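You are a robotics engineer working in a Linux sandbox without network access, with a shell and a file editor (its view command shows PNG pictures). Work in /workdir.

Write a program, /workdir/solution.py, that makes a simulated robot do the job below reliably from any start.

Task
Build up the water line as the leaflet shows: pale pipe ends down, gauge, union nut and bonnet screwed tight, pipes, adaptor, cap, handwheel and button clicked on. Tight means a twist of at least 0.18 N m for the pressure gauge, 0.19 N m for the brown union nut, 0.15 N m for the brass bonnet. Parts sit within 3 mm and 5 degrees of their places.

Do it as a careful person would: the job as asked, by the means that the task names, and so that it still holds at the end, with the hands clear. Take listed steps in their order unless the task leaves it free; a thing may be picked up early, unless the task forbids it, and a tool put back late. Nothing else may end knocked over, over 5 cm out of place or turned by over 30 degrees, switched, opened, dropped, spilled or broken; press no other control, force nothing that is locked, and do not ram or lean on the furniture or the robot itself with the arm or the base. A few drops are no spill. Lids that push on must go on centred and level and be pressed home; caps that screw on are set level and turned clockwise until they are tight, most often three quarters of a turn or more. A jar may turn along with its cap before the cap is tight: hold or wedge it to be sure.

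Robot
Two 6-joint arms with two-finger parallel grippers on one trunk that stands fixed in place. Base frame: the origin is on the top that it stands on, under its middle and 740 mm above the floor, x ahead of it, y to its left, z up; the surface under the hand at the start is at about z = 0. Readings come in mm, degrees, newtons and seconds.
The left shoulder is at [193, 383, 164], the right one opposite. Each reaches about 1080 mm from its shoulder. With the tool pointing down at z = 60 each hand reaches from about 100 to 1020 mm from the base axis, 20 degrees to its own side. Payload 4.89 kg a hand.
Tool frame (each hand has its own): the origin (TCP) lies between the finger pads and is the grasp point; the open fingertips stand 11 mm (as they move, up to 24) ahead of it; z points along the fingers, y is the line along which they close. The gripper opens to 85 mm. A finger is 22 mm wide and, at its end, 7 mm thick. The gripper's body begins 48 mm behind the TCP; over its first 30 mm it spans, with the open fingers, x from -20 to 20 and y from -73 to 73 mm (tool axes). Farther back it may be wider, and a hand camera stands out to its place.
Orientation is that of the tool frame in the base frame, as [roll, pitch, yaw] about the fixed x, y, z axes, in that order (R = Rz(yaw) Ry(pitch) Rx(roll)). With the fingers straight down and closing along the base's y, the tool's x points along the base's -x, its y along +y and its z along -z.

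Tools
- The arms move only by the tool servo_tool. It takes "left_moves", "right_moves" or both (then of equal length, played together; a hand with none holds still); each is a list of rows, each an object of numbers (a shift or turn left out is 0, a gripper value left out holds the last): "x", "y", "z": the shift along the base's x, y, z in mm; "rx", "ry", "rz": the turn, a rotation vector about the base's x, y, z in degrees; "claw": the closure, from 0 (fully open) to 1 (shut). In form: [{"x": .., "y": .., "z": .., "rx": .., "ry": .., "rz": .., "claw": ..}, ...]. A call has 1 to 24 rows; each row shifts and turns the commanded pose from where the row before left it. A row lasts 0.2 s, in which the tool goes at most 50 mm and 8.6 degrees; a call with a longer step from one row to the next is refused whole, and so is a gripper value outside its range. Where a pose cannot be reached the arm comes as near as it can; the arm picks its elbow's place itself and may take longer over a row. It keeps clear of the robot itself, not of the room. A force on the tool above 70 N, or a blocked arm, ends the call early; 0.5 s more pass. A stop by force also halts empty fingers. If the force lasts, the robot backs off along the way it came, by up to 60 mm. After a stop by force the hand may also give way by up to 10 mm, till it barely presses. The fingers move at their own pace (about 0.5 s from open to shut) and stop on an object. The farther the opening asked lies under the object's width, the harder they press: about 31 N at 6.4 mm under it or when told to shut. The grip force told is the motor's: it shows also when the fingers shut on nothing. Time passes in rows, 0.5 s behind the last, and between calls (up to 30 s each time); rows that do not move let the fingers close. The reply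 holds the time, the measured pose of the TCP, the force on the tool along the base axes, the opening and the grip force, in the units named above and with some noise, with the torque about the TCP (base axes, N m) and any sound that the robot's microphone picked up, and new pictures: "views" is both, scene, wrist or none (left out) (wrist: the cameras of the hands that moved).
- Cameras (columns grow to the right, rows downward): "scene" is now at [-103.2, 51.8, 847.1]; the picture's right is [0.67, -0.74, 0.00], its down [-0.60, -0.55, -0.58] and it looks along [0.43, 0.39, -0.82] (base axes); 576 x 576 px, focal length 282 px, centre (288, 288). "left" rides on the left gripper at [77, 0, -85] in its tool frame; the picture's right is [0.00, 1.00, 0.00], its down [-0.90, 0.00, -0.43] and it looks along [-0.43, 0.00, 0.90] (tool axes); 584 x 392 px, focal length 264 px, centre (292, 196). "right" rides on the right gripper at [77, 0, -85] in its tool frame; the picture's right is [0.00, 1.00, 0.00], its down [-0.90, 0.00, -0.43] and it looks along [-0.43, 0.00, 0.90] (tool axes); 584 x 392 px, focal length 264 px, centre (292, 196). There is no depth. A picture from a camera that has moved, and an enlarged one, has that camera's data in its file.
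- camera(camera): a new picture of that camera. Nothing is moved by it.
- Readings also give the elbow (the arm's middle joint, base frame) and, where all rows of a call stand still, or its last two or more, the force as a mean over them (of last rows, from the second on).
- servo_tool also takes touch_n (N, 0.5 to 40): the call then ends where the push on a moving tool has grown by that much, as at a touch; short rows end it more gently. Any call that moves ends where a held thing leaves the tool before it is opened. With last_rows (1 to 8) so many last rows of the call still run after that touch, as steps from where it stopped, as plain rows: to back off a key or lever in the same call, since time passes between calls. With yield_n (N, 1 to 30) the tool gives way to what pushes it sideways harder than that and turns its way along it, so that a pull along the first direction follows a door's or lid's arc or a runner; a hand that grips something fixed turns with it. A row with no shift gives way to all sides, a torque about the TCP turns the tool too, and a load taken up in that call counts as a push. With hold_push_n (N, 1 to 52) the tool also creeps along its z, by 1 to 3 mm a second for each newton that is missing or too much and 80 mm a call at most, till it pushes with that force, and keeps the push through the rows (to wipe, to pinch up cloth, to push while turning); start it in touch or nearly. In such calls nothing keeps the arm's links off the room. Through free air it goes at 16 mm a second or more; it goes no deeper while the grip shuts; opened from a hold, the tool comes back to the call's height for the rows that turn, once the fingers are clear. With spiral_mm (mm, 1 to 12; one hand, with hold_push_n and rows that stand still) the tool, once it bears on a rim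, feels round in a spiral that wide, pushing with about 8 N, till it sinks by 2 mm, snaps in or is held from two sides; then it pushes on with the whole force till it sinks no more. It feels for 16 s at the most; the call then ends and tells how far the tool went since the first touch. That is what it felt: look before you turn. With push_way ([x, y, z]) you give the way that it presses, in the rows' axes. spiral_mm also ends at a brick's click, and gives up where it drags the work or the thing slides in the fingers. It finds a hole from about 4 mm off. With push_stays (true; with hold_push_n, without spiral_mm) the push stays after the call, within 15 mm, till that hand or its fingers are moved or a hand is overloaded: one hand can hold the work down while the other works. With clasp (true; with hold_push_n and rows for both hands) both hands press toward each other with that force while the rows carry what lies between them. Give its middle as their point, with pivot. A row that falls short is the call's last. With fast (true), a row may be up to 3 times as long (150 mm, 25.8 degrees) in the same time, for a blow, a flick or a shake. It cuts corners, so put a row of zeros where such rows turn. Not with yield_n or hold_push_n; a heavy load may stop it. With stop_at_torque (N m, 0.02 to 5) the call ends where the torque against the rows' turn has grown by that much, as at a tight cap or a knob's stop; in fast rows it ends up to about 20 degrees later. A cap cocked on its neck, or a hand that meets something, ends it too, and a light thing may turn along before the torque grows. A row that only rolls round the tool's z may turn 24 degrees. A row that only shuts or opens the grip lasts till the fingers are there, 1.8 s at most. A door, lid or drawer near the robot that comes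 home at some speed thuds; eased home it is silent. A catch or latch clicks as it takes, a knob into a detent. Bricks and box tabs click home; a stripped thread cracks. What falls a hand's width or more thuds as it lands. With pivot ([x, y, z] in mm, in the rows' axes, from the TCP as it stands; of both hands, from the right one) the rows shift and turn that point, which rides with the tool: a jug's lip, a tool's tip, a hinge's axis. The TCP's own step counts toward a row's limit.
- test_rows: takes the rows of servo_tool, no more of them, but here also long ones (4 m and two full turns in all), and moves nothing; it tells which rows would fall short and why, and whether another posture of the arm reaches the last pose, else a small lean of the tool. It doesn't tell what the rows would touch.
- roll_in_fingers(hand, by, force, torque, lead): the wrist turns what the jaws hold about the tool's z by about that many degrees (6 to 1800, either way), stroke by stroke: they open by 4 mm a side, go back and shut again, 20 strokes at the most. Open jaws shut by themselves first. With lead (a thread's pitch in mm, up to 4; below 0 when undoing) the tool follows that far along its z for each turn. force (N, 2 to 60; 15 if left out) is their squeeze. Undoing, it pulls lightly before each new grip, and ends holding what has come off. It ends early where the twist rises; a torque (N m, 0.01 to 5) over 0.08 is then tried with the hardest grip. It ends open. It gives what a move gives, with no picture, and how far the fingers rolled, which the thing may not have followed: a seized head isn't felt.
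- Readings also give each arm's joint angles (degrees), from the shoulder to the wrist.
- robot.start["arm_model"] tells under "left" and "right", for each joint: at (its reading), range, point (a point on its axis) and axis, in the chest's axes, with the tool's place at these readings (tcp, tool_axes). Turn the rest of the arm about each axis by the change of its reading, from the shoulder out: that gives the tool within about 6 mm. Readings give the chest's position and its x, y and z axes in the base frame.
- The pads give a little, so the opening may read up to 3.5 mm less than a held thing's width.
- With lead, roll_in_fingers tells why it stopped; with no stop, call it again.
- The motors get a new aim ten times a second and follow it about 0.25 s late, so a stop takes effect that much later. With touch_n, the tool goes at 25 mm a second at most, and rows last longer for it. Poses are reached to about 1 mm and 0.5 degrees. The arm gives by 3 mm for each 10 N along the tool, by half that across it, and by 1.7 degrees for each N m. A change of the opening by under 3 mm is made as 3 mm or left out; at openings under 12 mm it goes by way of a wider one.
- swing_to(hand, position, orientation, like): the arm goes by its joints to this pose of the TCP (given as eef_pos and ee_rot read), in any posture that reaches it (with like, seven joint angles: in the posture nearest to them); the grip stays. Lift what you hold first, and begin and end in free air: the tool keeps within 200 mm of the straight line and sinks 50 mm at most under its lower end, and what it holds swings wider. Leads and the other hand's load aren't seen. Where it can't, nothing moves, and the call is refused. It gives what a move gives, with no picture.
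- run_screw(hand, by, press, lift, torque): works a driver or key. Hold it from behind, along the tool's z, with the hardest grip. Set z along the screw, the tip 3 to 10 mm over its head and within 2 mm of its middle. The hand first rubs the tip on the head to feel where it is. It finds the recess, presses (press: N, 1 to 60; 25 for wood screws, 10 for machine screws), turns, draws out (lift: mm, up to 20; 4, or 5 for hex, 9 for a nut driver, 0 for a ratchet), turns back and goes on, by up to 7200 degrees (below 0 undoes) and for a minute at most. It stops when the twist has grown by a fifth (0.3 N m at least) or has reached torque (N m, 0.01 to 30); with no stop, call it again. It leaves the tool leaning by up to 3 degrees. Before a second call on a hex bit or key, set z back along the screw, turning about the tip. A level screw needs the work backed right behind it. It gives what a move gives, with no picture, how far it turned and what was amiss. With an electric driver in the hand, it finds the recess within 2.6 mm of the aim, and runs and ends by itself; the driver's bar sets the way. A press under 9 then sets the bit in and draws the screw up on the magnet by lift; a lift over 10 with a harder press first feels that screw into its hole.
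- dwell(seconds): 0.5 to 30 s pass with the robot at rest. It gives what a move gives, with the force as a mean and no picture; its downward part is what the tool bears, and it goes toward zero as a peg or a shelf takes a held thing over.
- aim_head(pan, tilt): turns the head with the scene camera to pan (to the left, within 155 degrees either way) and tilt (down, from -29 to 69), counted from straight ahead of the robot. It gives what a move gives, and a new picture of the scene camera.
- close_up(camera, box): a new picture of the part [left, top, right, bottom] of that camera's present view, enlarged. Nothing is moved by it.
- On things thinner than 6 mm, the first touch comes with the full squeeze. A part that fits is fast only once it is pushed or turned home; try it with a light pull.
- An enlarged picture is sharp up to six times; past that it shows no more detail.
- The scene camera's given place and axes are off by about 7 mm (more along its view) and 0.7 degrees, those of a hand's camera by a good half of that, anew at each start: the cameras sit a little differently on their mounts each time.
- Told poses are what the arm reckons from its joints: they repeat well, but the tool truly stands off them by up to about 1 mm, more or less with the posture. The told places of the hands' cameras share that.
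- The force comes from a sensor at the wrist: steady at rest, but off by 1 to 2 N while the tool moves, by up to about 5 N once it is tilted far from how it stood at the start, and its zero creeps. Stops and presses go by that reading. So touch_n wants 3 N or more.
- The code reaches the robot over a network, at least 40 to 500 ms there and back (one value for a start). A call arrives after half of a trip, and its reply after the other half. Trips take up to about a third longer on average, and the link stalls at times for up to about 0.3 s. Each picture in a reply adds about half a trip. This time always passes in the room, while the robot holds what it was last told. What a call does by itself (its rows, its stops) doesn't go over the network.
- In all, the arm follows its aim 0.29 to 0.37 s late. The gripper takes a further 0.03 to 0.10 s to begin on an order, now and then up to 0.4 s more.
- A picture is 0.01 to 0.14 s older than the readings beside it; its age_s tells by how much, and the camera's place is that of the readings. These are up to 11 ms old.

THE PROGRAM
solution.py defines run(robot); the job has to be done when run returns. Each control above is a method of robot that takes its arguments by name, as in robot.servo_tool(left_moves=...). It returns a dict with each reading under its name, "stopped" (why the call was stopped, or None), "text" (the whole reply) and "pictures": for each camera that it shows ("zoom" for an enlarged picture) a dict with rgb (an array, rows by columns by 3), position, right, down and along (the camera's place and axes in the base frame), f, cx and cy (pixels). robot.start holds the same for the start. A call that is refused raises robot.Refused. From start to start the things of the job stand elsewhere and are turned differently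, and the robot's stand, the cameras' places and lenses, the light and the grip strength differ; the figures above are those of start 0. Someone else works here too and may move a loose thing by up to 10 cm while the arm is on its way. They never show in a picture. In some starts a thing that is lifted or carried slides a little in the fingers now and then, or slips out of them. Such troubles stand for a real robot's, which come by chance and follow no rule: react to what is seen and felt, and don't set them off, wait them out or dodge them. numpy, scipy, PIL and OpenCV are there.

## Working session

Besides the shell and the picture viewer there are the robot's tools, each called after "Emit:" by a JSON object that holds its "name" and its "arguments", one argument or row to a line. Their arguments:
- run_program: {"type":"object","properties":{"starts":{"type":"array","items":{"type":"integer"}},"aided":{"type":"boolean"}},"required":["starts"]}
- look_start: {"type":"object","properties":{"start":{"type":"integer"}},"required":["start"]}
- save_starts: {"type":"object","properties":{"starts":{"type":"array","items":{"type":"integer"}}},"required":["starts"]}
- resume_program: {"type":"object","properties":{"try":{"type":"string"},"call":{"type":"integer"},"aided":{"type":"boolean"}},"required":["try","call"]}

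Start 0 reads:
clock: 0.0
left_eef_pos: [298.5, 772.2, 276.4]
left_ee_rot: [180.0, 0.0, -180.0]
left_ft_force: [0.0, 0.0, 0.0]
left_moment: [0.0, 0.0, 0.0]
left_width: 85.0
left_grasp_force: 0.1
left_joint angles: [-74.3, -11.3, 0.0, 110.5, 99.2, 90.0, -74.3]
left_elbow: [43.9, 337.9, 580.8]
right_eef_pos: [466.1, 89.0, 265.4]
right_ee_rot: [-180.0, 0.0, -180.0]
right_ft_force: [0.0, 0.0, 0.0]
right_moment: [0.0, 0.0, 0.0]
right_width: 85.0
right_grasp_force: 0.0
right_joint angles: [39.5, 20.5, 0.0, 77.5, 98.0, 90.0, 39.5]
right_elbow: [170.0, -320.1, 561.9]
chest position: [0.1, 0.1, 163.8]
chest axes: [[1.0, 0.0, 0.0], [0.0, 1.0, 0.0], [0.0, 0.0, 1.0]]
head pan, tilt: [42.3, 54.9]
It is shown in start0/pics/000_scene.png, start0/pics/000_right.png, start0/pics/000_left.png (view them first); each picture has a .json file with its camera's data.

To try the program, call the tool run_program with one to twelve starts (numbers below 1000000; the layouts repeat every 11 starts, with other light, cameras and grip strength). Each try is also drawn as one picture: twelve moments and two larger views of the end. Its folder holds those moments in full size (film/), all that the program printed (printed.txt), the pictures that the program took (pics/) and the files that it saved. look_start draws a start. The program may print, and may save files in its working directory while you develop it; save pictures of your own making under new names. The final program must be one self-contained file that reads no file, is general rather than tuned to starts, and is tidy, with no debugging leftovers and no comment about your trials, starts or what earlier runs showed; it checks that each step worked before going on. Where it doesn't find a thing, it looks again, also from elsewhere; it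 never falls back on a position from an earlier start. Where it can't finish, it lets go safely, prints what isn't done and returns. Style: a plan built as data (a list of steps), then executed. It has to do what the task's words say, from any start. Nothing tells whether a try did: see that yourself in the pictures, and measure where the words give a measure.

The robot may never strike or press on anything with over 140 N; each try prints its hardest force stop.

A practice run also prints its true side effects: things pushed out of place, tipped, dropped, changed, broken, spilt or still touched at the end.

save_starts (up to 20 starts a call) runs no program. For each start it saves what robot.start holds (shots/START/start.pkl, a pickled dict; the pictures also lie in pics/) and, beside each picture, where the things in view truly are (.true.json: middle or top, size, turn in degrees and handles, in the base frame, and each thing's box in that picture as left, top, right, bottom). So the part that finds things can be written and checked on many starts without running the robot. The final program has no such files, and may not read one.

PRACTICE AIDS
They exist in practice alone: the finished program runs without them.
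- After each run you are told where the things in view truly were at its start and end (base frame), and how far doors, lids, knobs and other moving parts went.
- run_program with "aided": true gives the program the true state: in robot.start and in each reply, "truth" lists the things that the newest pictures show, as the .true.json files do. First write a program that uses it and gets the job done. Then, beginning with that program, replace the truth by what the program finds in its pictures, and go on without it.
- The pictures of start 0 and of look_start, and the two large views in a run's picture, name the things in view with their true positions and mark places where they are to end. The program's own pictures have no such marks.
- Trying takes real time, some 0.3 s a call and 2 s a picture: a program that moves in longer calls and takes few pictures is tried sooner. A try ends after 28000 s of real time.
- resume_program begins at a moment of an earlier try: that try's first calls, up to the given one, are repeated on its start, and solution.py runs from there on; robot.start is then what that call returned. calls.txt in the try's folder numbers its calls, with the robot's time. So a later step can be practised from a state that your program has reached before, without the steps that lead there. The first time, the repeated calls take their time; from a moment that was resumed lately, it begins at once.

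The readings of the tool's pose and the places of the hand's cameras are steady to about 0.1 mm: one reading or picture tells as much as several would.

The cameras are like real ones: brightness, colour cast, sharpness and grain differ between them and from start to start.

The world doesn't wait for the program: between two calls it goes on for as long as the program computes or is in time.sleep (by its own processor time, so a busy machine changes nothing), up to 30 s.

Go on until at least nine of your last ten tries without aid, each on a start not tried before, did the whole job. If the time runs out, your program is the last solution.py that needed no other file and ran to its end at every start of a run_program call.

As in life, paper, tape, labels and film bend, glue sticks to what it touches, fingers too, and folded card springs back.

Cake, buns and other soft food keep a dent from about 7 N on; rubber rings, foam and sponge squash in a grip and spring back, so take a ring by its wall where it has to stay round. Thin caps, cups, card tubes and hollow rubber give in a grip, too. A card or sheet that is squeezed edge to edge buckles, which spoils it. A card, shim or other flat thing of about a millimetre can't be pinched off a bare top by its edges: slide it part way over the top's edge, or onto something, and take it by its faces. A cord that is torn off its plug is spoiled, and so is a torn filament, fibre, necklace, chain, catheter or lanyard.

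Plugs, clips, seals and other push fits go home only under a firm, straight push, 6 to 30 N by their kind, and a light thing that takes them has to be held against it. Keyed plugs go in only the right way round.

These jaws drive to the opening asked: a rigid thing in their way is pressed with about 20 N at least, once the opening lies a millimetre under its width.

```bash
cd /workdir; ls -laR . | head -50; cat start0/pics/*.json | head -100; nproc; free -g; python3 -V
```

```text
.:
total 16
drwxr-xr-x  4 agent agent 4096 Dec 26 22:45 .
drwxr-xr-x 22 root  root  4096 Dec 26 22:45 ..
drwxr-xr-x  2 agent agent 4096 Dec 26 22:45 pics
drwxr-xr-x  3 agent agent 4096 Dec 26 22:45 start0

./pics:
total 8
drwxr-xr-x 2 agent agent 4096 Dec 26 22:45 .
drwxr-xr-x 4 agent agent 4096 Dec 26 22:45 ..

./start0:
total 12
drwxr-xr-x 3 agent agent 4096 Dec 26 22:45 .
drwxr-xr-x 4 agent agent 4096 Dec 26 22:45 ..
drwxr-xr-x 2 agent agent 4096 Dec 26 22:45 pics

./start0/pics:
total 1204
drwxr-xr-x 2 agent agent   4096 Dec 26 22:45 .
drwxr-xr-x 3 agent agent   4096 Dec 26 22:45 ..
-rw-r--r-- 1 agent agent    194 Jan  1  1970 000_left.json
-rw-r--r-- 1 agent agent 333421 Jan  1  1970 000_left.png
-rw-r--r-- 1 agent agent    190 Jan  1  1970 000_right.json
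-rw-r--r-- 1 agent agent 335743 Jan  1  1970 000_right.png
-rw-r--r-- 1 agent agent    193 Jan  1  1970 000_scene.json
-rw-r--r-- 1 agent agent 539247 Jan  1  1970 000_scene.png
{"position": [222.2, 772.3, 361.5], "right": [-0.0001, 1.0, -0.0003], "down": [0.9031, 0.0002, 0.4296], "along": [0.4296, -0.0003, -0.9031], "f": 264.4, "cx": 292.0, "cy": 196.0, "age_s": 0.038}{"position": [389.3, 88.6, 350.4], "right": [-0.001, 1.0, -0.0008], "down": [0.9032, 0.0012, 0.429], "along": [0.429, -0.0003, -0.9032], "f": 264.4, "cx": 292.0, "cy": 196.0, "age_s": 0.024}{"position": [-103.2, 51.8, 847.1], "right": [0.6735, -0.7392, 0.0], "down": [-0.6047, -0.551, -0.5752], "along": [0.4251, 0.3874, -0.818], "f": 281.8, "cx": 288.0, "cy": 288.0, "age_s": 0.046}2
               total        used        free      shared  buff/cache   available
Mem:               3           0           3           0           0           3
Swap:              0           0           0
Python 3.13.15
```

View /workdir/start0/pics/000_scene.png

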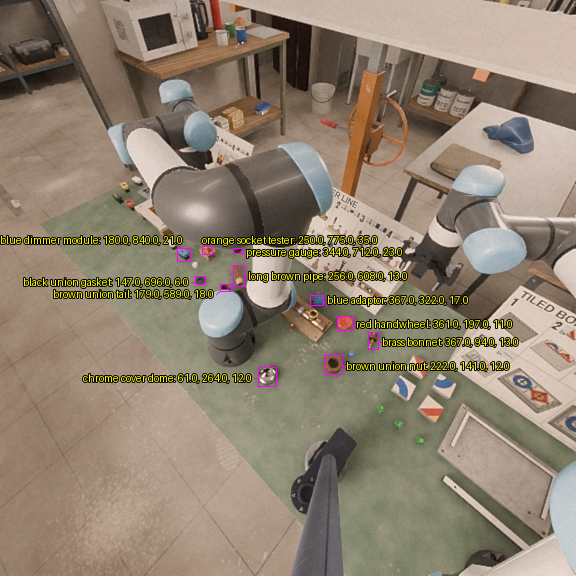

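View /workdir/start0/pics/000_right.png

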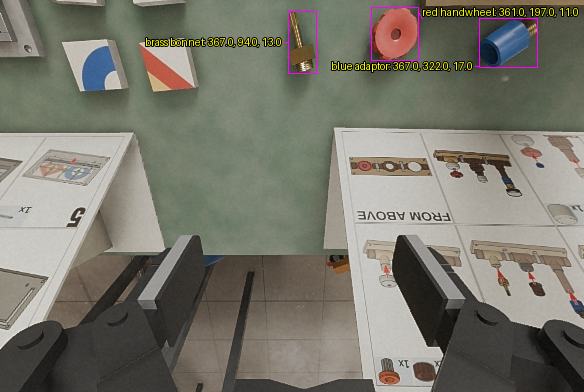

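View /workdir/start0/pics/000_left.png

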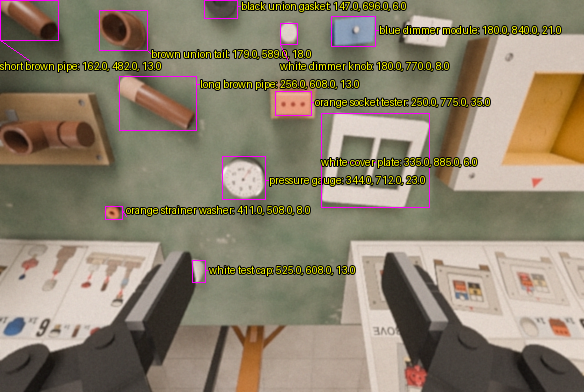

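Emit:
{"name": "save_starts", "arguments": {
  "starts": [0,1,2,3,4,5,6,7,8,9,10]
}}

```text
shots/0: start.pkl, pics/000_scene.true.json, pics/000_right.true.json, pics/000_left.true.json
shots/1: start.pkl, pics/000_scene.true.json, pics/000_right.true.json, pics/000_left.true.json
shots/2: start.pkl, pics/000_scene.true.json, pics/000_right.true.json, pics/000_left.true.json
shots/3: start.pkl, pics/000_scene.true.json, pics/000_right.true.json, pics/000_left.true.json
shots/4: start.pkl, pics/000_scene.true.json, pics/000_right.true.json, pics/000_left.true.json
shots/5: start.pkl, pics/000_scene.true.json, pics/000_right.true.json, pics/000_left.true.json
shots/6: start.pkl, pics/000_scene.true.json, pics/000_right.true.json, pics/000_left.true.json
shots/7: start.pkl, pics/000_scene.true.json, pics/000_right.true.json, pics/000_left.true.json
shots/8: start.pkl, pics/000_scene.true.json, pics/000_right.true.json, pics/000_left.true.json
shots/9: start.pkl, pics/000_scene.true.json, pics/000_right.true.json, pics/000_left.true.json
shots/10: start.pkl, pics/000_scene.true.json, pics/000_right.true.json, pics/000_left.true.json
```

Emit:
{"name": "look_start", "arguments": {
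  "start": 1
}}

```text
clock: 0.0
left_eef_pos: [474.2, 11.3, 288.1]
left_ee_rot: [-179.9, 0.1, 180.0]
left_ft_force: [0.0, 0.0, 0.0]
left_moment: [0.0, 0.0, 0.0]
left_width: 85.1
left_grasp_force: 0.1
left_joint angles: [31.3, 10.5, 0.0, 87.1, 97.7, 90.0, 31.3]
left_elbow: [122.1, 374.1, 582.0]
right_eef_pos: [395.2, -876.7, 319.1]
right_ee_rot: [-179.9, 0.2, -180.0]
right_ft_force: [0.0, 0.0, 0.0]
right_moment: [0.0, 0.0, 0.0]
right_width: 85.1
right_grasp_force: 0.1
right_joint angles: [-67.4, 7.9, 0.0, 85.6, 93.7, 89.9, -67.4]
right_elbow: [89.0, -471.0, 585.0]
chest position: [0.1, -0.0, 164.0]
chest axes: [[1.0, 0.0, 0.0], [0.0, 1.0, 0.0], [0.0, 0.0, 1.0]]
pictures: runs/002_start1/pics/000_scene.png, runs/002_start1/pics/000_right.png, runs/002_start1/pics/000_left.png
```

```bash
cd /workdir; ls -R shots/0 runs; cat shots/0/pics/000_scene.true.json; echo; cat shots/0/pics/000_left.true.json; python3 -c "
import pickle
d=pickle.load(open('shots/0/start.pkl','rb'))
for k,v in d.items():
    if k!='pictures': print(k,':',v)
for k,v in d['pictures'].items(): print(k,{a:(b.shape if a=='rgb' else b) for a,b in v.items()})
"; pip list 2>/dev/null; which gcc g++ cc
```

```text
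runs:
002_start1

runs/002_start1:
pics

runs/002_start1/pics:
000_left.json
000_left.png
000_right.json
000_right.png
000_scene.json
000_scene.png

shots/0:
pics
start.pkl

shots/0/pics:
000_left.json
000_left.png
000_left.true.json
000_right.json
000_right.png
000_right.true.json
000_scene.json
000_scene.png
000_scene.true.json
{"time_s": 0.0, "things": [{"name": "orange strainer washer", "centre": [411.0, 508.0, 8.0], "size": [19.0, 19.0, 16.0], "yaw": 0.0, "tilt": 0, "foot_top_z": [0.0, 16.0]}, {"name": "black union gasket", "centre": [147.0, 696.0, 6.0], "size": [36.0, 36.0, 11.0], "yaw": 123.0, "tilt": 0, "foot_top_z": [0.0, 11.0], "box": [195, 276, 205, 284]}, {"name": "brown union tail", "centre": [179.0, 589.0, 18.0], "size": [37.0, 37.0, 35.0], "yaw": -28.0, "tilt": 0, "foot_top_z": [0.0, 35.0], "box": [220, 284, 231, 291]}, {"name": "chrome cover dome", "centre": [61.0, 264.0, 12.0], "size": [52.0, 52.0, 23.0], "yaw": 90.0, "tilt": 0, "foot_top_z": [0.0, 23.0], "box": [258, 367, 276, 386]}, {"name": "long brown pipe", "centre": [256.0, 608.0, 13.0], "size": [25.0, 25.0, 85.0], "yaw": -121.0, "tilt": 90, "foot_top_z": [0.0, 25.0], "box": [233, 265, 244, 286]}, {"name": "blue adaptor", "centre": [367.0, 322.0, 17.0], "size": [34.0, 34.0, 43.0], "yaw": -54.0, "tilt": 90, "foot_top_z": [0.0, 34.0], "box": [310, 295, 323, 305]}, {"name": "brass bonnet", "centre": [367.0, 94.0, 13.0], "size": [31.0, 27.0, 57.0], "yaw": -74.0, "tilt": 90, "foot_top_z": [0.0, 27.0], "box": [368, 332, 378, 349]}, {"name": "brown union nut", "centre": [222.0, 141.0, 12.0], "size": [54.0, 54.0, 23.0], "yaw": -81.0, "tilt": 0, "foot_top_z": [0.0, 23.0], "box": [324, 355, 342, 374]}, {"name": "pressure gauge", "centre": [344.0, 712.0, 23.0], "size": [53.0, 53.0, 46.0], "yaw": -81.0, "tilt":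 0, "foot_top_z": [0.0, 46.0], "box": [233, 248, 242, 253]}, {"name": "short brown pipe", "centre": [162.0, 482.0, 13.0], "size": [25.0, 25.0, 52.0], "yaw": -131.0, "tilt": 90, "foot_top_z": [0.0, 25.0]}, {"name": "red handwheel", "centre": [361.0, 197.0, 11.0], "size": [47.0, 47.0, 22.0], "yaw": -62.0, "tilt": 0, "foot_top_z": [0.0, 22.0], "box": [337, 316, 352, 330]}, {"name": "white test cap", "centre": [525.0, 608.0, 13.0], "size": [33.0, 33.0, 26.0], "yaw": 73.0, "tilt": 0, "foot_top_z": [0.0, 26.0]}, {"name": "orange socket tester", "centre": [250.0, 775.0, 35.0], "size": [38.0, 22.0, 65.0], "yaw": -90.0, "tilt": 0, "foot_top_z": [2.0, 67.0], "box": [202, 246, 212, 254]}, {"name": "white dimmer knob", "centre": [180.0, 770.0, 8.0], "size": [20.0, 20.0, 15.0], "yaw": -90.0, "tilt": 0, "foot_top_z": [0.0, 15.0]}, {"name": "blue dimmer module", "centre": [180.0, 840.0, 21.0], "size": [47.0, 24.0, 41.0], "yaw": -85.0, "tilt": 0, "foot_top_z": [0.0, 41.0], "box": [177, 248, 190, 261]}, {"name": "white cover plate", "centre": [335.0, 885.0, 6.0], "size": [124.0, 124.0, 11.0], "yaw": -95.0, "tilt": 0, "foot_top_z": [0.0, 11.0]}]}
{"time_s": 0.0, "things": [{"name": "orange strainer washer", "centre": [411.0, 508.0, 8.0], "size": [19.0, 19.0, 16.0], "yaw": 0.0, "tilt": 0, "foot_top_z": [0.0, 16.0], "box": [105, 206, 122, 219]}, {"name": "black union gasket", "centre": [147.0, 696.0, 6.0], "size": [36.0, 36.0, 11.0], "yaw": 123.0, "tilt": 0, "foot_top_z": [0.0, 11.0], "box": [204, 0, 237, 18]}, {"name": "brown union tail", "centre": [179.0, 589.0, 18.0], "size": [37.0, 37.0, 35.0], "yaw": -28.0, "tilt": 0, "foot_top_z": [0.0, 35.0], "box": [99, 10, 147, 50]}, {"name": "chrome cover dome", "centre": [61.0, 264.0, 12.0], "size": [52.0, 52.0, 23.0], "yaw": 90.0, "tilt": 0, "foot_top_z":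 [0.0, 23.0]}, {"name": "long brown pipe", "centre": [256.0, 608.0, 13.0], "size": [25.0, 25.0, 85.0], "yaw": -121.0, "tilt": 90, "foot_top_z": [0.0, 25.0], "box": [119, 76, 196, 130]}, {"name": "blue adaptor", "centre": [367.0, 322.0, 17.0], "size": [34.0, 34.0, 43.0], "yaw": -54.0, "tilt": 90, "foot_top_z": [0.0, 34.0]}, {"name": "brass bonnet", "centre": [367.0, 94.0, 13.0], "size": [31.0, 27.0, 57.0], "yaw": -74.0, "tilt": 90, "foot_top_z": [0.0, 27.0]}, {"name": "brown union nut", "centre": [222.0, 141.0, 12.0], "size": [54.0, 54.0, 23.0], "yaw": -81.0, "tilt": 0, "foot_top_z": [0.0, 23.0]}, {"name": "pressure gauge", "centre": [344.0, 712.0, 23.0], "size": [53.0, 53.0, 46.0], "yaw": -81.0, "tilt": 0, "foot_top_z": [0.0, 46.0], "box": [222, 156, 265, 199]}, {"name": "short brown pipe", "centre": [162.0, 482.0, 13.0], "size": [25.0, 25.0, 52.0], "yaw": -131.0, "tilt": 90, "foot_top_z": [0.0, 25.0], "box": [0, 0, 58, 40]}, {"name": "red handwheel", "centre": [361.0, 197.0, 11.0], "size": [47.0, 47.0, 22.0], "yaw": -62.0, "tilt": 0, "foot_top_z": [0.0, 22.0]}, {"name": "white test cap", "centre": [525.0, 608.0, 13.0], "size": [33.0, 33.0, 26.0], "yaw": 73.0, "tilt": 0, "foot_top_z": [0.0, 26.0], "box": [192, 260, 205, 282]}, {"name": "orange socket tester", "centre": [250.0, 775.0, 35.0], "size": [38.0, 22.0, 65.0], "yaw": -90.0, "tilt": 0, "foot_top_z": [2.0, 67.0], "box": [275, 91, 311, 115]}, {"name": "white dimmer knob", "centre": [180.0, 770.0, 8.0], "size": [20.0, 20.0, 15.0], "yaw": -90.0, "tilt": 0, "foot_top_z": [0.0, 15.0], "box": [280, 23, 297, 44]}, {"name": "blue dimmer module", "centre": [180.0, 840.0, 21.0], "size": [47.0, 24.0, 41.0], "yaw": -85.0, "tilt": 0, "foot_top_z": [0.0, 41.0], "box": [331, 16, 375, 46]}, {"name": "white cover plate", "centre":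 [335.0, 885.0, 6.0], "size": [124.0, 124.0, 11.0], "yaw": -95.0, "tilt": 0, "foot_top_z": [0.0, 11.0], "box": [321, 113, 429, 207]}]}stopped : None
text : clock: 0.0
left_eef_pos: [298.5, 772.2, 276.4]
left_ee_rot: [180.0, 0.0, -180.0]
left_ft_force: [0.0, 0.0, 0.0]
left_moment: [0.0, 0.0, 0.0]
left_width: 85.0
left_grasp_force: 0.1
left_joint angles: [-74.3, -11.3, 0.0, 110.5, 99.2, 90.0, -74.3]
left_elbow: [43.9, 337.9, 580.8]
right_eef_pos: [466.1, 89.0, 265.4]
right_ee_rot: [-180.0, 0.0, -180.0]
right_ft_force: [0.0, 0.0, 0.0]
right_moment: [0.0, 0.0, 0.0]
right_width: 85.0
right_grasp_force: 0.0
right_joint angles: [39.5, 20.5, 0.0, 77.5, 98.0, 90.0, 39.5]
right_elbow: [170.0, -320.1, 561.9]
chest position: [0.1, 0.1, 163.8]
chest axes: [[1.0, 0.0, 0.0], [0.0, 1.0, 0.0], [0.0, 0.0, 1.0]]
head pan, tilt: [42.3, 54.9]
clock : 0.0
left_eef_pos : [298.5, 772.2, 276.4]
left_ee_rot : [180.0, 0.0, -180.0]
left_ft_force : [0.0, 0.0, 0.0]
left_moment : [0.0, 0.0, 0.0]
left_width : 85.0
left_grasp_force : 0.1
left_joint angles : [-74.3, -11.3, 0.0, 110.5, 99.2, 90.0, -74.3]
left_elbow : [43.9, 337.9, 580.8]
right_eef_pos : [466.1, 89.0, 265.4]
right_ee_rot : [-180.0, 0.0, -180.0]
right_ft_force : [0.0, 0.0, 0.0]
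right_moment : [0.0, 0.0, 0.0]
right_width : 85.0
right_grasp_force : 0.0
right_joint angles : [39.5, 20.5, 0.0, 77.5, 98.0, 90.0, 39.5]
right_elbow : [170.0, -320.1, 561.9]
chest position : [0.1, 0.1, 163.8]
chest axes : [[1.0, 0.0, 0.0], [0.0, 1.0, 0.0], [0.0, 0.0, 1.0]]
head pan, tilt : [42.3, 54.9]
arm_model : {'left': {'at': [-74.29, -11.35, 0.0, 110.49, 99.18, 89.98, -74.32], 'range': [[-170.0, 170.0], [-95.0, 112.0], [0.0, 0.0], [2.0, 164.0], [-66.0, 273.0], [-170.0, 170.0], [-175.0, 175.0]], 'point': [[60.0, 420.0, 0.0], [192.8, 382.6, 0.0], [192.8, 382.6, 0.0], [44.1, 337.6, 416.7], [148.9, 710.2, 354.4], [271.1, 675.8, 354.4], [298.2, 772.1, 254.5]], 'axis': [[0.0, 0.0, -1.0], [-0.9627, 0.2707, 0.0], [0.0, 0.0, 0.0], [-0.9627, 0.2707, 0.0], [0.9627, -0.2707, 0.0], [0.2707, 0.9627, 0.0007], [-0.0005, -0.0006, 1.0]], 'slides': [False, False, False, False, False, False, False], 'tcp': [298.3, 772.2, 112.5], 'tool_axes': [[-1.0, 0.0005, -0.0005], [0.0005, 1.0, 0.0006], [0.0005, 0.0006, -1.0]]}, 'right': {'at': [39.52, 20.51, 0.0, 77.5, 98.02, 90.0, 39.5], 'range': [[-170.0, 170.0], [-95.0, 112.0], [0.0, 0.0], [2.0, 164.0], [-66.0, 273.0], [-170.0, 170.0], [-175.0, 175.0]], 'point': [[60.0, -420.0, 0.0], [-27.8, -313.5, 0.0], [-27.8, -313.5, 0.0], [170.4, -319.8, 398.1], [469.8, -72.8, 343.5], [389.0, 25.1, 343.5], [466.2, 88.8, 243.5]], 'axis': [[0.0, 0.0, 1.0], [-0.6364, 0.7714, 0.0], [0.0, 0.0, 0.0], [-0.6364, 0.7714, 0.0], [0.6364, -0.7714, 0.0], [-0.7714, -0.6364, -0.0001], [0.0001, 0.0001, -1.0]], 'slides': [False, False, False, False, False, False, False], 'tcp': [466.2, 88.8, 101.4], 'tool_axes': [[-1.0, -0.0003, -0.0001], [-0.0003, 1.0, 0.0001], [0.0001, 0.0001, -1.0]]}}
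scene {'position': array([-103.2,   51.8,  847.1]), 'right': array([ 0.6735, -0.7392,  0.    ]), 'down': array([-0.6047, -0.551 , -0.5752]), 'along': array([ 0.4251,  0.3874, -0.818 ]), 'f': 281.8, 'cx': 288.0, 'cy': 288.0, 'age_s': 0.046, 'rgb': (576, 576, 3)}
right {'position': array([389.3,  88.6, 350.4]), 'right': array([-1.e-03,  1.e+00, -8.e-04]), 'down': array([0.9032, 0.0012, 0.429 ]), 'along': array([ 4.290e-01, -3.000e-04, -9.032e-01]), 'f': 264.4, 'cx': 292.0, 'cy': 196.0, 'age_s': 0.024, 'rgb': (392, 584, 3)}
left {'position': array([222.2, 772.3, 361.5]), 'right': array([-1.e-04,  1.e+00, -3.e-04]), 'down': array([9.031e-01, 2.000e-04, 4.296e-01]), 'along': array([ 4.296e-01, -3.000e-04, -9.031e-01]), 'f': 264.4, 'cx': 292.0, 'cy': 196.0, 'age_s': 0.038, 'rgb': (392, 584, 3)}which: no gcc in (/usr/local/sbin:/usr/local/bin:/usr/sbin:/usr/bin:/sbin:/bin)
which: no g++ in (/usr/local/sbin:/usr/local/bin:/usr/sbin:/usr/bin:/sbin:/bin)
which: no cc in (/usr/local/sbin:/usr/local/bin:/usr/sbin:/usr/bin:/sbin:/bin)
```

View /workdir/runs/002_start1/pics/000_scene.png

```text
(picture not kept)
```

```bash
cd /workdir; cat > lst.py <<'E'
import json,sys,pickle
for s in range(11):
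    t={}
    for c in ['scene','left','right']:
        for x in json.load(open(f'shots/{s}/pics/000_{c}.true.json'))['things']: t[x['name']]=x
    d=pickle.load(open(f'shots/{s}/start.pkl','rb'))
    print('==',s,d['left_eef_pos'],d['right_eef_pos'],d['pictures']['scene']['position'],d['text'].split('\n')[-1], d['arm_model']['left']['point'][0],d['arm_model']['right']['point'][0],d['chest position'])
    for n,x in sorted(t.items()):
        print('  ',n,x['centre'],x['size'],x['yaw'],x['tilt'],x['foot_top_z'],{k:v for k,v in x.items() if k not in('name','centre','size','yaw','tilt','foot_top_z','box')} or '')
E
python3 lst.py
```

```text
== 0 [298.5, 772.2, 276.4] [466.1, 89.0, 265.4] [-103.2   51.8  847.1] head pan, tilt: [42.3, 54.9] [60.0, 420.0, 0.0] [60.0, -420.0, 0.0] [0.1, 0.1, 163.8]
   black union gasket [147.0, 696.0, 6.0] [36.0, 36.0, 11.0] 123.0 0 [0.0, 11.0] 
   blue adaptor [367.0, 322.0, 17.0] [34.0, 34.0, 43.0] -54.0 90 [0.0, 34.0] 
   blue dimmer module [180.0, 840.0, 21.0] [47.0, 24.0, 41.0] -85.0 0 [0.0, 41.0] 
   brass bonnet [367.0, 94.0, 13.0] [31.0, 27.0, 57.0] -74.0 90 [0.0, 27.0] 
   brown union nut [222.0, 141.0, 12.0] [54.0, 54.0, 23.0] -81.0 0 [0.0, 23.0] 
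   brown union tail [179.0, 589.0, 18.0] [37.0, 37.0, 35.0] -28.0 0 [0.0, 35.0] 
   chrome cover dome [61.0, 264.0, 12.0] [52.0, 52.0, 23.0] 90.0 0 [0.0, 23.0] 
   long brown pipe [256.0, 608.0, 13.0] [25.0, 25.0, 85.0] -121.0 90 [0.0, 25.0] 
   orange socket tester [250.0, 775.0, 35.0] [38.0, 22.0, 65.0] -90.0 0 [2.0, 67.0] 
   orange strainer washer [411.0, 508.0, 8.0] [19.0, 19.0, 16.0] 0.0 0 [0.0, 16.0] 
   pressure gauge [344.0, 712.0, 23.0] [53.0, 53.0, 46.0] -81.0 0 [0.0, 46.0] 
   red handwheel [361.0, 197.0, 11.0] [47.0, 47.0, 22.0] -62.0 0 [0.0, 22.0] 
   short brown pipe [162.0, 482.0, 13.0] [25.0, 25.0, 52.0] -131.0 90 [0.0, 25.0] 
   white cover plate [335.0, 885.0, 6.0] [124.0, 124.0, 11.0] -95.0 0 [0.0, 11.0] 
   white dimmer knob [180.0, 770.0, 8.0] [20.0, 20.0, 15.0] -90.0 0 [0.0, 15.0] 
   white test cap [525.0, 608.0, 13.0] [33.0, 33.0, 26.0] 73.0 0 [0.0, 26.0] 
== 1 [474.2, 11.3, 288.1] [395.2, -876.7, 319.1] [ -71.6   -5.5 1421.5] chest axes: [[1.0, 0.0, 0.0], [0.0, 1.0, 0.0], [0.0, 0.0, 1.0]] [60.0, 420.0, 0.0] [60.0, -420.0, 0.0] [0.1, -0.0, 164.0]
   black union gasket [150.0, -320.0, 6.0] [36.0, 36.0, 11.0] 3.0 0 [0.0, 11.0] 
   blue adaptor [364.0, 103.0, 17.0] [34.0, 34.0, 43.0] -6.0 90 [0.0, 34.0] 
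   blue cement tile [440.0, -790.0, 8.0] [50.0, 50.0, 16.0] 3.0 0 [0.0, 16.0] 
   blue index button [456.0, -418.0, 7.0] [17.0, 17.0, 13.0] 9.0 0 [0.0, 14.0] 
   brass jumper [516.0, -544.0, 15.0] [18.0, 18.0, 29.0] -32.0 0 [0.0, 29.0] 
   brown union tail [206.0, -276.0, 18.0] [37.0, 37.0, 35.0] 173.0 0 [0.0, 35.0] 
   chrome cover dome [433.0, -477.0, 12.0] [52.0, 52.0, 23.0] -3.0 0 [0.0, 23.0] 
   leaflet [614.0, -980.0, 133.0] [420.0, 193.0, 265.0] -90.0 0 [0.0, 265.0] 
   long brown pipe [244.0, -218.0, 13.0] [25.0, 25.0, 85.0] 174.0 90 [0.0, 25.0] 
   orange socket tester [300.0, 125.0, 35.0] [38.0, 22.0, 65.0] -90.0 0 [2.0, 67.0] 
   orange strainer washer [276.0, 2.0, 8.0] [19.0, 19.0, 16.0] -152.0 0 [0.0, 16.0] 
   pressure gauge [281.0, -64.0, 23.0] [53.0, 53.0, 46.0] -1.0 0 [0.0, 46.0] 
   red cement tile [355.0, -790.0, 8.0] [50.0, 50.0, 16.0] 177.0 0 [0.0, 16.0] 
   red handwheel [306.0, -564.0, 11.0] [47.0, 47.0, 22.0] 5.0 0 [0.0, 22.0] 
   short brown pipe [123.0, -129.0, 13.0] [25.0, 25.0, 52.0] 74.0 90 [0.0, 25.0] 
   white test cap [413.0, -150.0, 13.0] [33.0, 33.0, 26.0] 119.0 0 [0.0, 26.0] 
== 2 [349.9, 899.2, 345.6] [472.2, 49.6, 281.9] [-161.  -187.1 1180. ] chest axes: [[1.0, 0.0, 0.0], [0.0, 1.0, 0.0], [0.0, 0.0, 1.0]] [60.0, 420.0, 0.0] [60.0, -420.0, 0.0] [0.1, 0.0, 163.9]
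   black union gasket [247.0, 202.0, 6.0] [36.0, 36.0, 11.0] -83.0 0 [0.0, 11.0] 
   blue adaptor [401.0, 493.0, 17.0] [34.0, 34.0, 43.0] -155.0 90 [0.0, 34.0] 
   blue cement tile [355.0, -105.0, 8.0] [50.0, 50.0, 16.0] 94.0 0 [0.0, 16.0] 
   blue index button [404.0, 377.0, 7.0] [17.0, 17.0, 13.0] 155.0 0 [0.0, 14.0] 
   brass bonnet [268.0, 117.0, 13.0] [31.0, 27.0, 57.0] 101.0 90 [0.0, 27.0] 
   brass jumper [450.0, 346.0, 15.0] [18.0, 18.0, 29.0] 103.0 0 [0.0, 29.0] 
   brown union nut [239.0, 461.0, 12.0] [54.0, 54.0, 23.0] -41.0 0 [0.0, 23.0] 
   brown union tail [150.0, 290.0, 18.0] [37.0, 37.0, 35.0] 38.0 0 [0.0, 35.0] 
   chrome cover dome [238.0, 288.0, 12.0] [52.0, 52.0, 23.0] -12.0 0 [0.0, 23.0] 
   long brown pipe [391.0, 619.0, 13.0] [25.0, 25.0, 85.0] -56.0 90 [0.0, 25.0] 
   orange strainer washer [433.0, 422.0, 8.0] [19.0, 19.0, 16.0] 84.0 0 [0.0, 16.0] 
   pressure gauge [295.0, 601.0, 23.0] [53.0, 53.0, 46.0] 128.0 0 [0.0, 46.0] 
   red cement tile [440.0, -105.0, 8.0] [50.0, 50.0, 16.0] -85.0 0 [0.0, 16.0] 
   red handwheel [353.0, 132.0, 11.0] [47.0, 47.0, 22.0] 1.0 0 [0.0, 22.0] 
   short brown pipe [422.0, 249.0, 13.0] [25.0, 25.0, 52.0] 14.0 90 [0.0, 25.0] 
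   white test cap [225.0, 621.0, 13.0] [33.0, 33.0, 26.0] -84.0 0 [0.0, 26.0] 
== 3 [206.5, 925.9, 326.5] [474.8, 4.4, 281.6] [-495.1 1274.3  839.7] chest axes: [[1.0, 0.0, 0.0], [0.0, 1.0, 0.0], [0.0, 0.0, 1.0]] [60.0, 420.0, 0.0] [60.0, -420.0, 0.0] [0.1, -0.0, 164.3]
   black union gasket [148.0, 701.0, 6.0] [36.0, 36.0, 11.0] -169.0 0 [0.0, 11.0] 
   blue adaptor [280.0, 622.0, 17.0] [34.0, 34.0, 43.0] 104.0 90 [0.0, 34.0] 
   blue cement tile [355.0, -5.0, 8.0] [50.0, 50.0, 16.0] 94.0 0 [0.0, 16.0] 
   brass bonnet [241.0, 331.0, 13.0] [31.0, 27.0, 57.0] 24.0 90 [0.0, 27.0] 
   brass jumper [429.0, 325.0, 15.0] [18.0, 18.0, 29.0] 18.0 0 [0.0, 29.0] 
   brown union nut [420.0, 430.0, 12.0] [54.0, 54.0, 23.0] -82.0 0 [0.0, 23.0] 
   brown union tail [259.0, 472.0, 18.0] [37.0, 37.0, 35.0] -50.0 0 [0.0, 35.0] 
   chrome cover dome [363.0, 152.0, 12.0] [52.0, 52.0, 23.0] 156.0 0 [0.0, 23.0] 
   long brown pipe [162.0, 565.0, 13.0] [25.0, 25.0, 85.0] -80.0 90 [0.0, 25.0] 
   orange strainer washer [455.0, 592.0, 8.0] [19.0, 19.0, 16.0] 113.0 0 [0.0, 16.0] 
   pressure gauge [335.0, 703.0, 23.0] [53.0, 53.0, 46.0] 38.0 0 [0.0, 46.0] 
   red cement tile [440.0, -5.0, 8.0] [50.0, 50.0, 16.0] -85.0 0 [0.0, 16.0] 
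   red handwheel [388.0, 244.0, 11.0] [47.0, 47.0, 22.0] 34.0 0 [0.0, 22.0] 
   short brown pipe [516.0, 672.0, 13.0] [25.0, 25.0, 52.0] 165.0 90 [0.0, 25.0] 
   white test cap [396.0, 795.0, 13.0] [33.0, 33.0, 26.0] -67.0 0 [0.0, 26.0] 
== 4 [350.4, 897.1, 329.3] [465.2, 91.7, 267.1] [-157.4 1127.9  781. ] chest axes: [[1.0, 0.0, 0.0], [0.0, 1.0, 0.0], [0.0, 0.0, 1.0]] [60.0, 420.0, 0.0] [60.0, -420.0, 0.0] [-0.0, 0.0, 164.1]
   black union gasket [383.0, 627.0, 6.0] [36.0, 36.0, 11.0] -105.0 0 [0.0, 11.0] 
   blue adaptor [312.0, 686.0, 17.0] [34.0, 34.0, 43.0] 155.0 90 [0.0, 34.0] 
   blue cement tile [355.0, -5.0, 8.0] [50.0, 50.0, 16.0] 94.0 0 [0.0, 16.0] 
   blue index button [224.0, 325.0, 7.0] [17.0, 17.0, 13.0] 114.0 0 [0.0, 14.0] 
   brass bonnet [162.0, 341.0, 13.0] [31.0, 27.0, 57.0] -5.0 90 [0.0, 27.0] 
   brass jumper [499.0, 126.0, 15.0] [18.0, 18.0, 29.0] -22.0 0 [0.0, 29.0] 
   brown union nut [408.0, 209.0, 12.0] [54.0, 54.0, 23.0] -40.0 0 [0.0, 23.0] 
   brown union tail [448.0, 521.0, 18.0] [37.0, 37.0, 35.0] -169.0 0 [0.0, 35.0] 
   chrome cover dome [417.0, 343.0, 12.0] [52.0, 52.0, 23.0] 93.0 0 [0.0, 23.0] 
   long brown pipe [245.0, 618.0, 13.0] [25.0, 25.0, 85.0] -107.0 90 [0.0, 25.0] 
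   orange socket tester [300.0, 825.0, 35.0] [38.0, 22.0, 65.0] -90.0 0 [2.0, 67.0] 
   orange strainer washer [200.0, 426.0, 8.0] [19.0, 19.0, 16.0] 19.0 0 [0.0, 16.0] 
   pressure gauge [77.0, 682.0, 23.0] [53.0, 53.0, 46.0] -165.0 0 [0.0, 46.0] 
   red cement tile [440.0, -5.0, 8.0] [50.0, 50.0, 16.0] -85.0 0 [0.0, 16.0] 
   short brown pipe [249.0, 744.0, 13.0] [25.0, 25.0, 52.0] 107.0 90 [0.0, 25.0] 
   white test cap [577.0, 663.0, 13.0] [33.0, 33.0, 26.0] 128.0 0 [0.0, 26.0] 
== 5 [388.7, 454.5, 336.2] [472.3, 50.8, 266.3] [  2.  968.3 861.8] chest axes: [[1.0, 0.0, 0.0], [0.0, 1.0, 0.0], [0.0, 0.0, 1.0]] [60.0, 420.0, 0.0] [60.0, -420.0, 0.0] [0.2, 0.0, 164.0]
   black union gasket [403.0, 503.0, 6.0] [36.0, 36.0, 11.0] -70.0 0 [0.0, 11.0] 
   blue adaptor [465.0, 640.0, 17.0] [34.0, 34.0, 43.0] 85.0 90 [0.0, 34.0] 
   blue cement tile [355.0, -5.0, 8.0] [50.0, 50.0, 16.0] 94.0 0 [0.0, 16.0] 
   blue index button [293.0, 160.0, 7.0] [17.0, 17.0, 13.0] -154.0 0 [0.0, 14.0] 
   brass bonnet [518.0, 125.0, 13.0] [31.0, 27.0, 57.0] 47.0 90 [0.0, 27.0] 
   brass jumper [407.0, 274.0, 15.0] [18.0, 18.0, 29.0] 95.0 0 [0.0, 29.0] 
   brown union nut [263.0, 529.0, 12.0] [54.0, 54.0, 23.0] 106.0 0 [0.0, 23.0] 
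   brown union tail [344.0, 634.0, 18.0] [37.0, 37.0, 35.0] -17.0 0 [0.0, 35.0] 
   chrome cover dome [219.0, 141.0, 12.0] [52.0, 52.0, 23.0] -123.0 0 [0.0, 23.0] 
   long brown pipe [298.0, 744.0, 13.0] [25.0, 25.0, 85.0] 79.0 90 [0.0, 25.0] 
   orange strainer washer [475.0, 490.0, 8.0] [19.0, 19.0, 16.0] 168.0 0 [0.0, 16.0] 
   pressure gauge [152.0, 650.0, 23.0] [53.0, 53.0, 46.0] -35.0 0 [0.0, 46.0] 
   red cement tile [440.0, -5.0, 8.0] [50.0, 50.0, 16.0] -85.0 0 [0.0, 16.0] 
   red handwheel [271.0, 381.0, 11.0] [47.0, 47.0, 22.0] -10.0 0 [0.0, 22.0] 
   short brown pipe [467.0, 354.0, 13.0] [25.0, 25.0, 52.0] -153.0 90 [0.0, 25.0] 
   white test cap [232.0, 636.0, 13.0] [33.0, 33.0, 26.0] -93.0 0 [0.0, 26.0] 
== 6 [206.9, 923.4, 279.9] [388.0, 11.5, 340.2] [ -76.3 -139.6  875.9] chest axes: [[1.0, 0.0, 0.0], [0.0, 1.0, 0.0], [0.0, 0.0, 1.0]] [60.0, 420.0, 0.0] [60.0, -420.0, 0.0] [0.1, 0.1, 164.0]
   black union gasket [445.0, 164.0, 6.0] [36.0, 36.0, 11.0] -51.0 0 [0.0, 11.0] 
   blue adaptor [414.0, 274.0, 17.0] [34.0, 34.0, 43.0] 47.0 90 [0.0, 34.0] 
   blue dimmer module [230.0, 790.0, 21.0] [47.0, 24.0, 41.0] -85.0 0 [0.0, 41.0] 
   blue index button [125.0, 226.0, 7.0] [17.0, 17.0, 13.0] 84.0 0 [0.0, 14.0] 
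   brass bonnet [232.0, 387.0, 13.0] [31.0, 27.0, 57.0] 150.0 90 [0.0, 27.0] 
   brass jumper [360.0, 156.0, 15.0] [18.0, 18.0, 29.0] -9.0 0 [0.0, 29.0] 
   brown union nut [232.0, -2.0, 12.0] [54.0, 54.0, 23.0] -58.0 0 [0.0, 23.0] 
   brown union tail [420.0, 522.0, 18.0] [37.0, 37.0, 35.0] 44.0 0 [0.0, 35.0] 
   chrome cover dome [275.0, 87.0, 12.0] [52.0, 52.0, 23.0] 12.0 0 [0.0, 23.0] 
   long brown pipe [293.0, 507.0, 13.0] [25.0, 25.0, 85.0] 17.0 90 [0.0, 25.0] 
   orange socket tester [300.0, 725.0, 35.0] [38.0, 22.0, 65.0] -90.0 0 [2.0, 67.0] 
   orange strainer washer [263.0, 583.0, 8.0] [19.0, 19.0, 16.0] -159.0 0 [0.0, 16.0] 
   pressure gauge [412.0, 400.0, 23.0] [53.0, 53.0, 46.0] 140.0 0 [0.0, 46.0] 
   red handwheel [195.0, 107.0, 11.0] [47.0, 47.0, 22.0] 62.0 0 [0.0, 22.0] 
   white switch module [230.0, 870.0, 15.0] [47.0, 24.0, 30.0] -96.0 0 [0.0, 31.0] 
   white test cap [488.0, 596.0, 13.0] [33.0, 33.0, 26.0] -130.0 0 [0.0, 26.0] 
== 7 [207.0, 920.9, 338.3] [383.6, 59.6, 286.3] [-228.4 1122.1  651.6] chest axes: [[1.0, 0.0, 0.0], [0.0, 1.0, 0.0], [0.0, 0.0, 1.0]] [60.0, 420.0, 0.0] [60.0, -420.0, 0.0] [0.0, -0.1, 163.8]
   black union gasket [221.0, 499.0, 6.0] [36.0, 36.0, 11.0] 163.0 0 [0.0, 11.0] 
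   blue adaptor [247.0, 585.0, 17.0] [34.0, 34.0, 43.0] -151.0 90 [0.0, 34.0] 
   blue cement tile [355.0, -5.0, 8.0] [50.0, 50.0, 16.0] 94.0 0 [0.0, 16.0] 
   brass bonnet [438.0, 386.0, 13.0] [31.0, 27.0, 57.0] 10.0 90 [0.0, 27.0] 
   brass jumper [459.0, 303.0, 15.0] [18.0, 18.0, 29.0] 1.0 0 [0.0, 29.0] 
   brown union nut [372.0, 147.0, 12.0] [54.0, 54.0, 23.0] 127.0 0 [0.0, 23.0] 
   chrome cover dome [160.0, 360.0, 12.0] [52.0, 52.0, 23.0] -100.0 0 [0.0, 23.0] 
   green cross spacer [260.0, -45.0, 13.0] [22.0, 22.0, 25.0] -78.0 0 [0.0, 25.0] 
   long brown pipe [146.0, 766.0, 13.0] [25.0, 25.0, 85.0] -82.0 90 [0.0, 25.0] 
   orange strainer washer [384.0, 601.0, 8.0] [19.0, 19.0, 16.0] 98.0 0 [0.0, 16.0] 
   pressure gauge [229.0, 663.0, 23.0] [53.0, 53.0, 46.0] -163.0 0 [0.0, 46.0] 
   red cement tile [355.0, -90.0, 8.0] [50.0, 50.0, 16.0] 177.0 0 [0.0, 16.0] 
   short brown pipe [473.0, 787.0, 13.0] [25.0, 25.0, 52.0] 77.0 90 [0.0, 25.0] 
   white test cap [409.0, 454.0, 13.0] [33.0, 33.0, 26.0] -79.0 0 [0.0, 26.0] 
== 8 [385.9, -46.1, 318.3] [145.2, -789.6, 325.1] [-159.9  287.8  863.2] chest axes: [[1.0, 0.0, 0.0], [0.0, 1.0, 0.0], [0.0, 0.0, 1.0]] [60.0, 420.0, 0.0] [60.0, -420.0, 0.0] [0.1, 0.1, 164.1]
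   black union gasket [183.0, -313.0, 6.0] [36.0, 36.0, 11.0] 104.0 0 [0.0, 11.0] 
   blue adaptor [101.0, -105.0, 17.0] [34.0, 34.0, 43.0] 165.0 90 [0.0, 34.0] 
   blue index button [422.0, -534.0, 7.0] [17.0, 17.0, 13.0] -99.0 0 [0.0, 14.0] 
   brass bonnet [218.0, -528.0, 13.0] [31.0, 27.0, 57.0] 53.0 90 [0.0, 27.0] 
   brass jumper [258.0, -461.0, 15.0] [18.0, 18.0, 29.0] -77.0 0 [0.0, 29.0] 
   brown union nut [261.0, -370.0, 12.0] [54.0, 54.0, 23.0] 11.0 0 [0.0, 23.0] 
   brown union tail [407.0, -225.0, 18.0] [37.0, 37.0, 35.0] 91.0 0 [0.0, 35.0] 
   chrome cover dome [420.0, -322.0, 12.0] [52.0, 52.0, 23.0] 55.0 0 [0.0, 23.0] 
   green cross spacer [260.0, -805.0, 13.0] [22.0, 22.0, 25.0] -90.0 0 [0.0, 25.0] 
   long brown pipe [268.0, 14.0, 13.0] [25.0, 25.0, 85.0] 91.0 90 [0.0, 25.0] 
   orange socket tester [300.0, 125.0, 35.0] [38.0, 22.0, 65.0] -90.0 0 [2.0, 67.0] 
   orange strainer washer [318.0, -55.0, 8.0] [19.0, 19.0, 16.0] 165.0 0 [0.0, 16.0] 
   pressure gauge [233.0, -148.0, 23.0] [53.0, 53.0, 46.0] 66.0 0 [0.0, 46.0] 
   red handwheel [354.0, -514.0, 11.0] [47.0, 47.0, 22.0] -67.0 0 [0.0, 22.0] 
   short brown pipe [562.0, 5.0, 13.0] [25.0, 25.0, 52.0] -91.0 90 [0.0, 25.0] 
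   white test cap [445.0, -147.0, 13.0] [33.0, 33.0, 26.0] 54.0 0 [0.0, 26.0] 
== 9 [207.8, 912.3, 351.0] [561.3, 10.0, 311.3] [-395.3 1551.5  432.8] chest axes: [[1.0, 0.0, 0.0], [0.0, 1.0, 0.0], [0.0, 0.0, 1.0]] [60.0, 420.0, 0.0] [60.0, -420.0, 0.0] [0.1, -0.0, 164.0]
   black union gasket [369.0, 626.0, 6.0] [36.0, 36.0, 11.0] 176.0 0 [0.0, 11.0] 
   blue adaptor [423.0, 456.0, 17.0] [34.0, 34.0, 43.0] 61.0 90 [0.0, 34.0] 
   blue dimmer module [230.0, 890.0, 21.0] [47.0, 24.0, 41.0] -85.0 0 [0.0, 41.0] 
   brass bonnet [276.0, 314.0, 14.0] [31.0, 27.0, 57.0] -170.0 91 [-1.0, 28.0] 
   brass jumper [396.0, 385.0, 15.0] [18.0, 18.0, 29.0] -40.0 0 [0.0, 29.0] 
   brown union nut [263.0, 501.0, 12.0] [54.0, 54.0, 23.0] 28.0 0 [0.0, 23.0] 
   brown union tail [161.0, 707.0, 18.0] [37.0, 37.0, 35.0] -108.0 0 [0.0, 35.0] 
   chrome cover dome [436.0, 309.0, 12.0] [52.0, 52.0, 23.0] -98.0 0 [0.0, 23.0] 
   long brown pipe [102.0, 611.0, 13.0] [25.0, 25.0, 85.0] -127.0 90 [0.0, 25.0] 
   orange socket tester [300.0, 825.0, 35.0] [38.0, 22.0, 65.0] -90.0 0 [2.0, 67.0] 
   orange strainer washer [315.0, 683.0, 8.0] [19.0, 19.0, 16.0] 167.0 0 [0.0, 16.0] 
   pressure gauge [468.0, 585.0, 23.0] [53.0, 53.0, 46.0] -36.0 0 [0.0, 46.0] 
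   red cement tile [440.0, -5.0, 8.0] [50.0, 50.0, 16.0] -85.0 0 [0.0, 16.0] 
   red handwheel [433.0, 117.0, 11.0] [47.0, 47.0, 22.0] 110.0 0 [0.0, 22.0] 
   short brown pipe [405.0, 745.0, 13.0] [25.0, 25.0, 52.0] 19.0 90 [0.0, 25.0] 
   white test cap [225.0, 386.0, 13.0] [33.0, 33.0, 26.0] 125.0 0 [0.0, 26.0] 
== 10 [471.3, -55.2, 278.9] [318.5, -791.6, 338.7] [-171.1  291.7  733.7] chest axes: [[1.0, 0.0, 0.0], [0.0, 1.0, 0.0], [0.0, 0.0, 1.0]] [60.0, 420.0, 0.0] [60.0, -420.0, 0.0] [-0.1, 0.1, 164.1]
   black union gasket [211.0, -167.0, 6.0] [36.0, 36.0, 11.0] -14.0 0 [0.0, 11.0] 
   blue adaptor [125.0, -197.0, 17.0] [34.0, 34.0, 43.0] 155.0 90 [0.0, 34.0] 
   blue cement tile [305.0, -755.0, 8.0] [50.0, 50.0, 16.0] 94.0 0 [0.0, 16.0] 
   blue index button [275.0, -669.0, 7.0] [17.0, 17.0, 13.0] 75.0 0 [0.0, 14.0] 
   brass jumper [393.0, -402.0, 15.0] [18.0, 18.0, 29.0] -42.0 0 [0.0, 29.0] 
   brown union nut [404.0, -197.0, 12.0] [54.0, 54.0, 23.0] -179.0 0 [0.0, 23.0] 
   brown union tail [164.0, -484.0, 18.0] [37.0, 37.0, 35.0] -16.0 0 [0.0, 35.0] 
   chrome cover dome [392.0, -338.0, 12.0] [52.0, 52.0, 23.0] -54.0 0 [0.0, 23.0] 
   long brown pipe [280.0, -8.0, 13.0] [25.0, 25.0, 85.0] -62.0 90 [0.0, 25.0] 
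   orange strainer washer [179.0, -48.0, 8.0] [19.0, 19.0, 16.0] 36.0 0 [0.0, 16.0] 
   pressure gauge [74.0, -291.0, 23.0] [53.0, 53.0, 46.0] -72.0 0 [0.0, 46.0] 
   red cement tile [390.0, -755.0, 8.0] [50.0, 50.0, 16.0] -85.0 0 [0.0, 16.0] 
   red handwheel [206.0, -324.0, 11.0] [47.0, 47.0, 22.0] -149.0 0 [0.0, 22.0] 
   short brown pipe [422.0, -267.0, 13.0] [25.0, 25.0, 52.0] 4.0 90 [0.0, 25.0] 
   white test cap [331.0, -157.0, 13.0] [33.0, 33.0, 26.0] -142.0 0 [0.0, 26.0] 
```

```bash
cd /workdir; python3 -c "
from PIL import Image
import numpy as np,pickle
ims=[pickle.load(open(f'shots/{s}/start.pkl','rb'))['pictures']['scene']['rgb'] for s in range(11)]
ims.append(ims[0]*0)
for k in range(2):
    Image.fromarray(np.vstack([np.hstack(ims[k*6+r*3:k*6+r*3+3]) for r in range(2)])).save(f'/tmp/m{k}.png')
"; python3 -c "import scipy,cv2,numpy;print(scipy.__version__,cv2.__version__,numpy.__version__)"; python3 -c "import matplotlib"; python3 -c "import torch"; python3 -c "import sklearn"; python3 -c "import mujoco"
```

```text
1.16.1 4.12.0 2.3.5Traceback (most recent call last):
  File "<string>", line 1, in <module>
    import matplotlib
ModuleNotFoundError: No module named 'matplotlib'
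Traceback (most recent call last):
  File "<string>", line 1, in <module>
    import torch
ModuleNotFoundError: No module named 'torch'
Traceback (most recent call last):
  File "<string>", line 1, in <module>
    import sklearn
ModuleNotFoundError: No module named 'sklearn'
```

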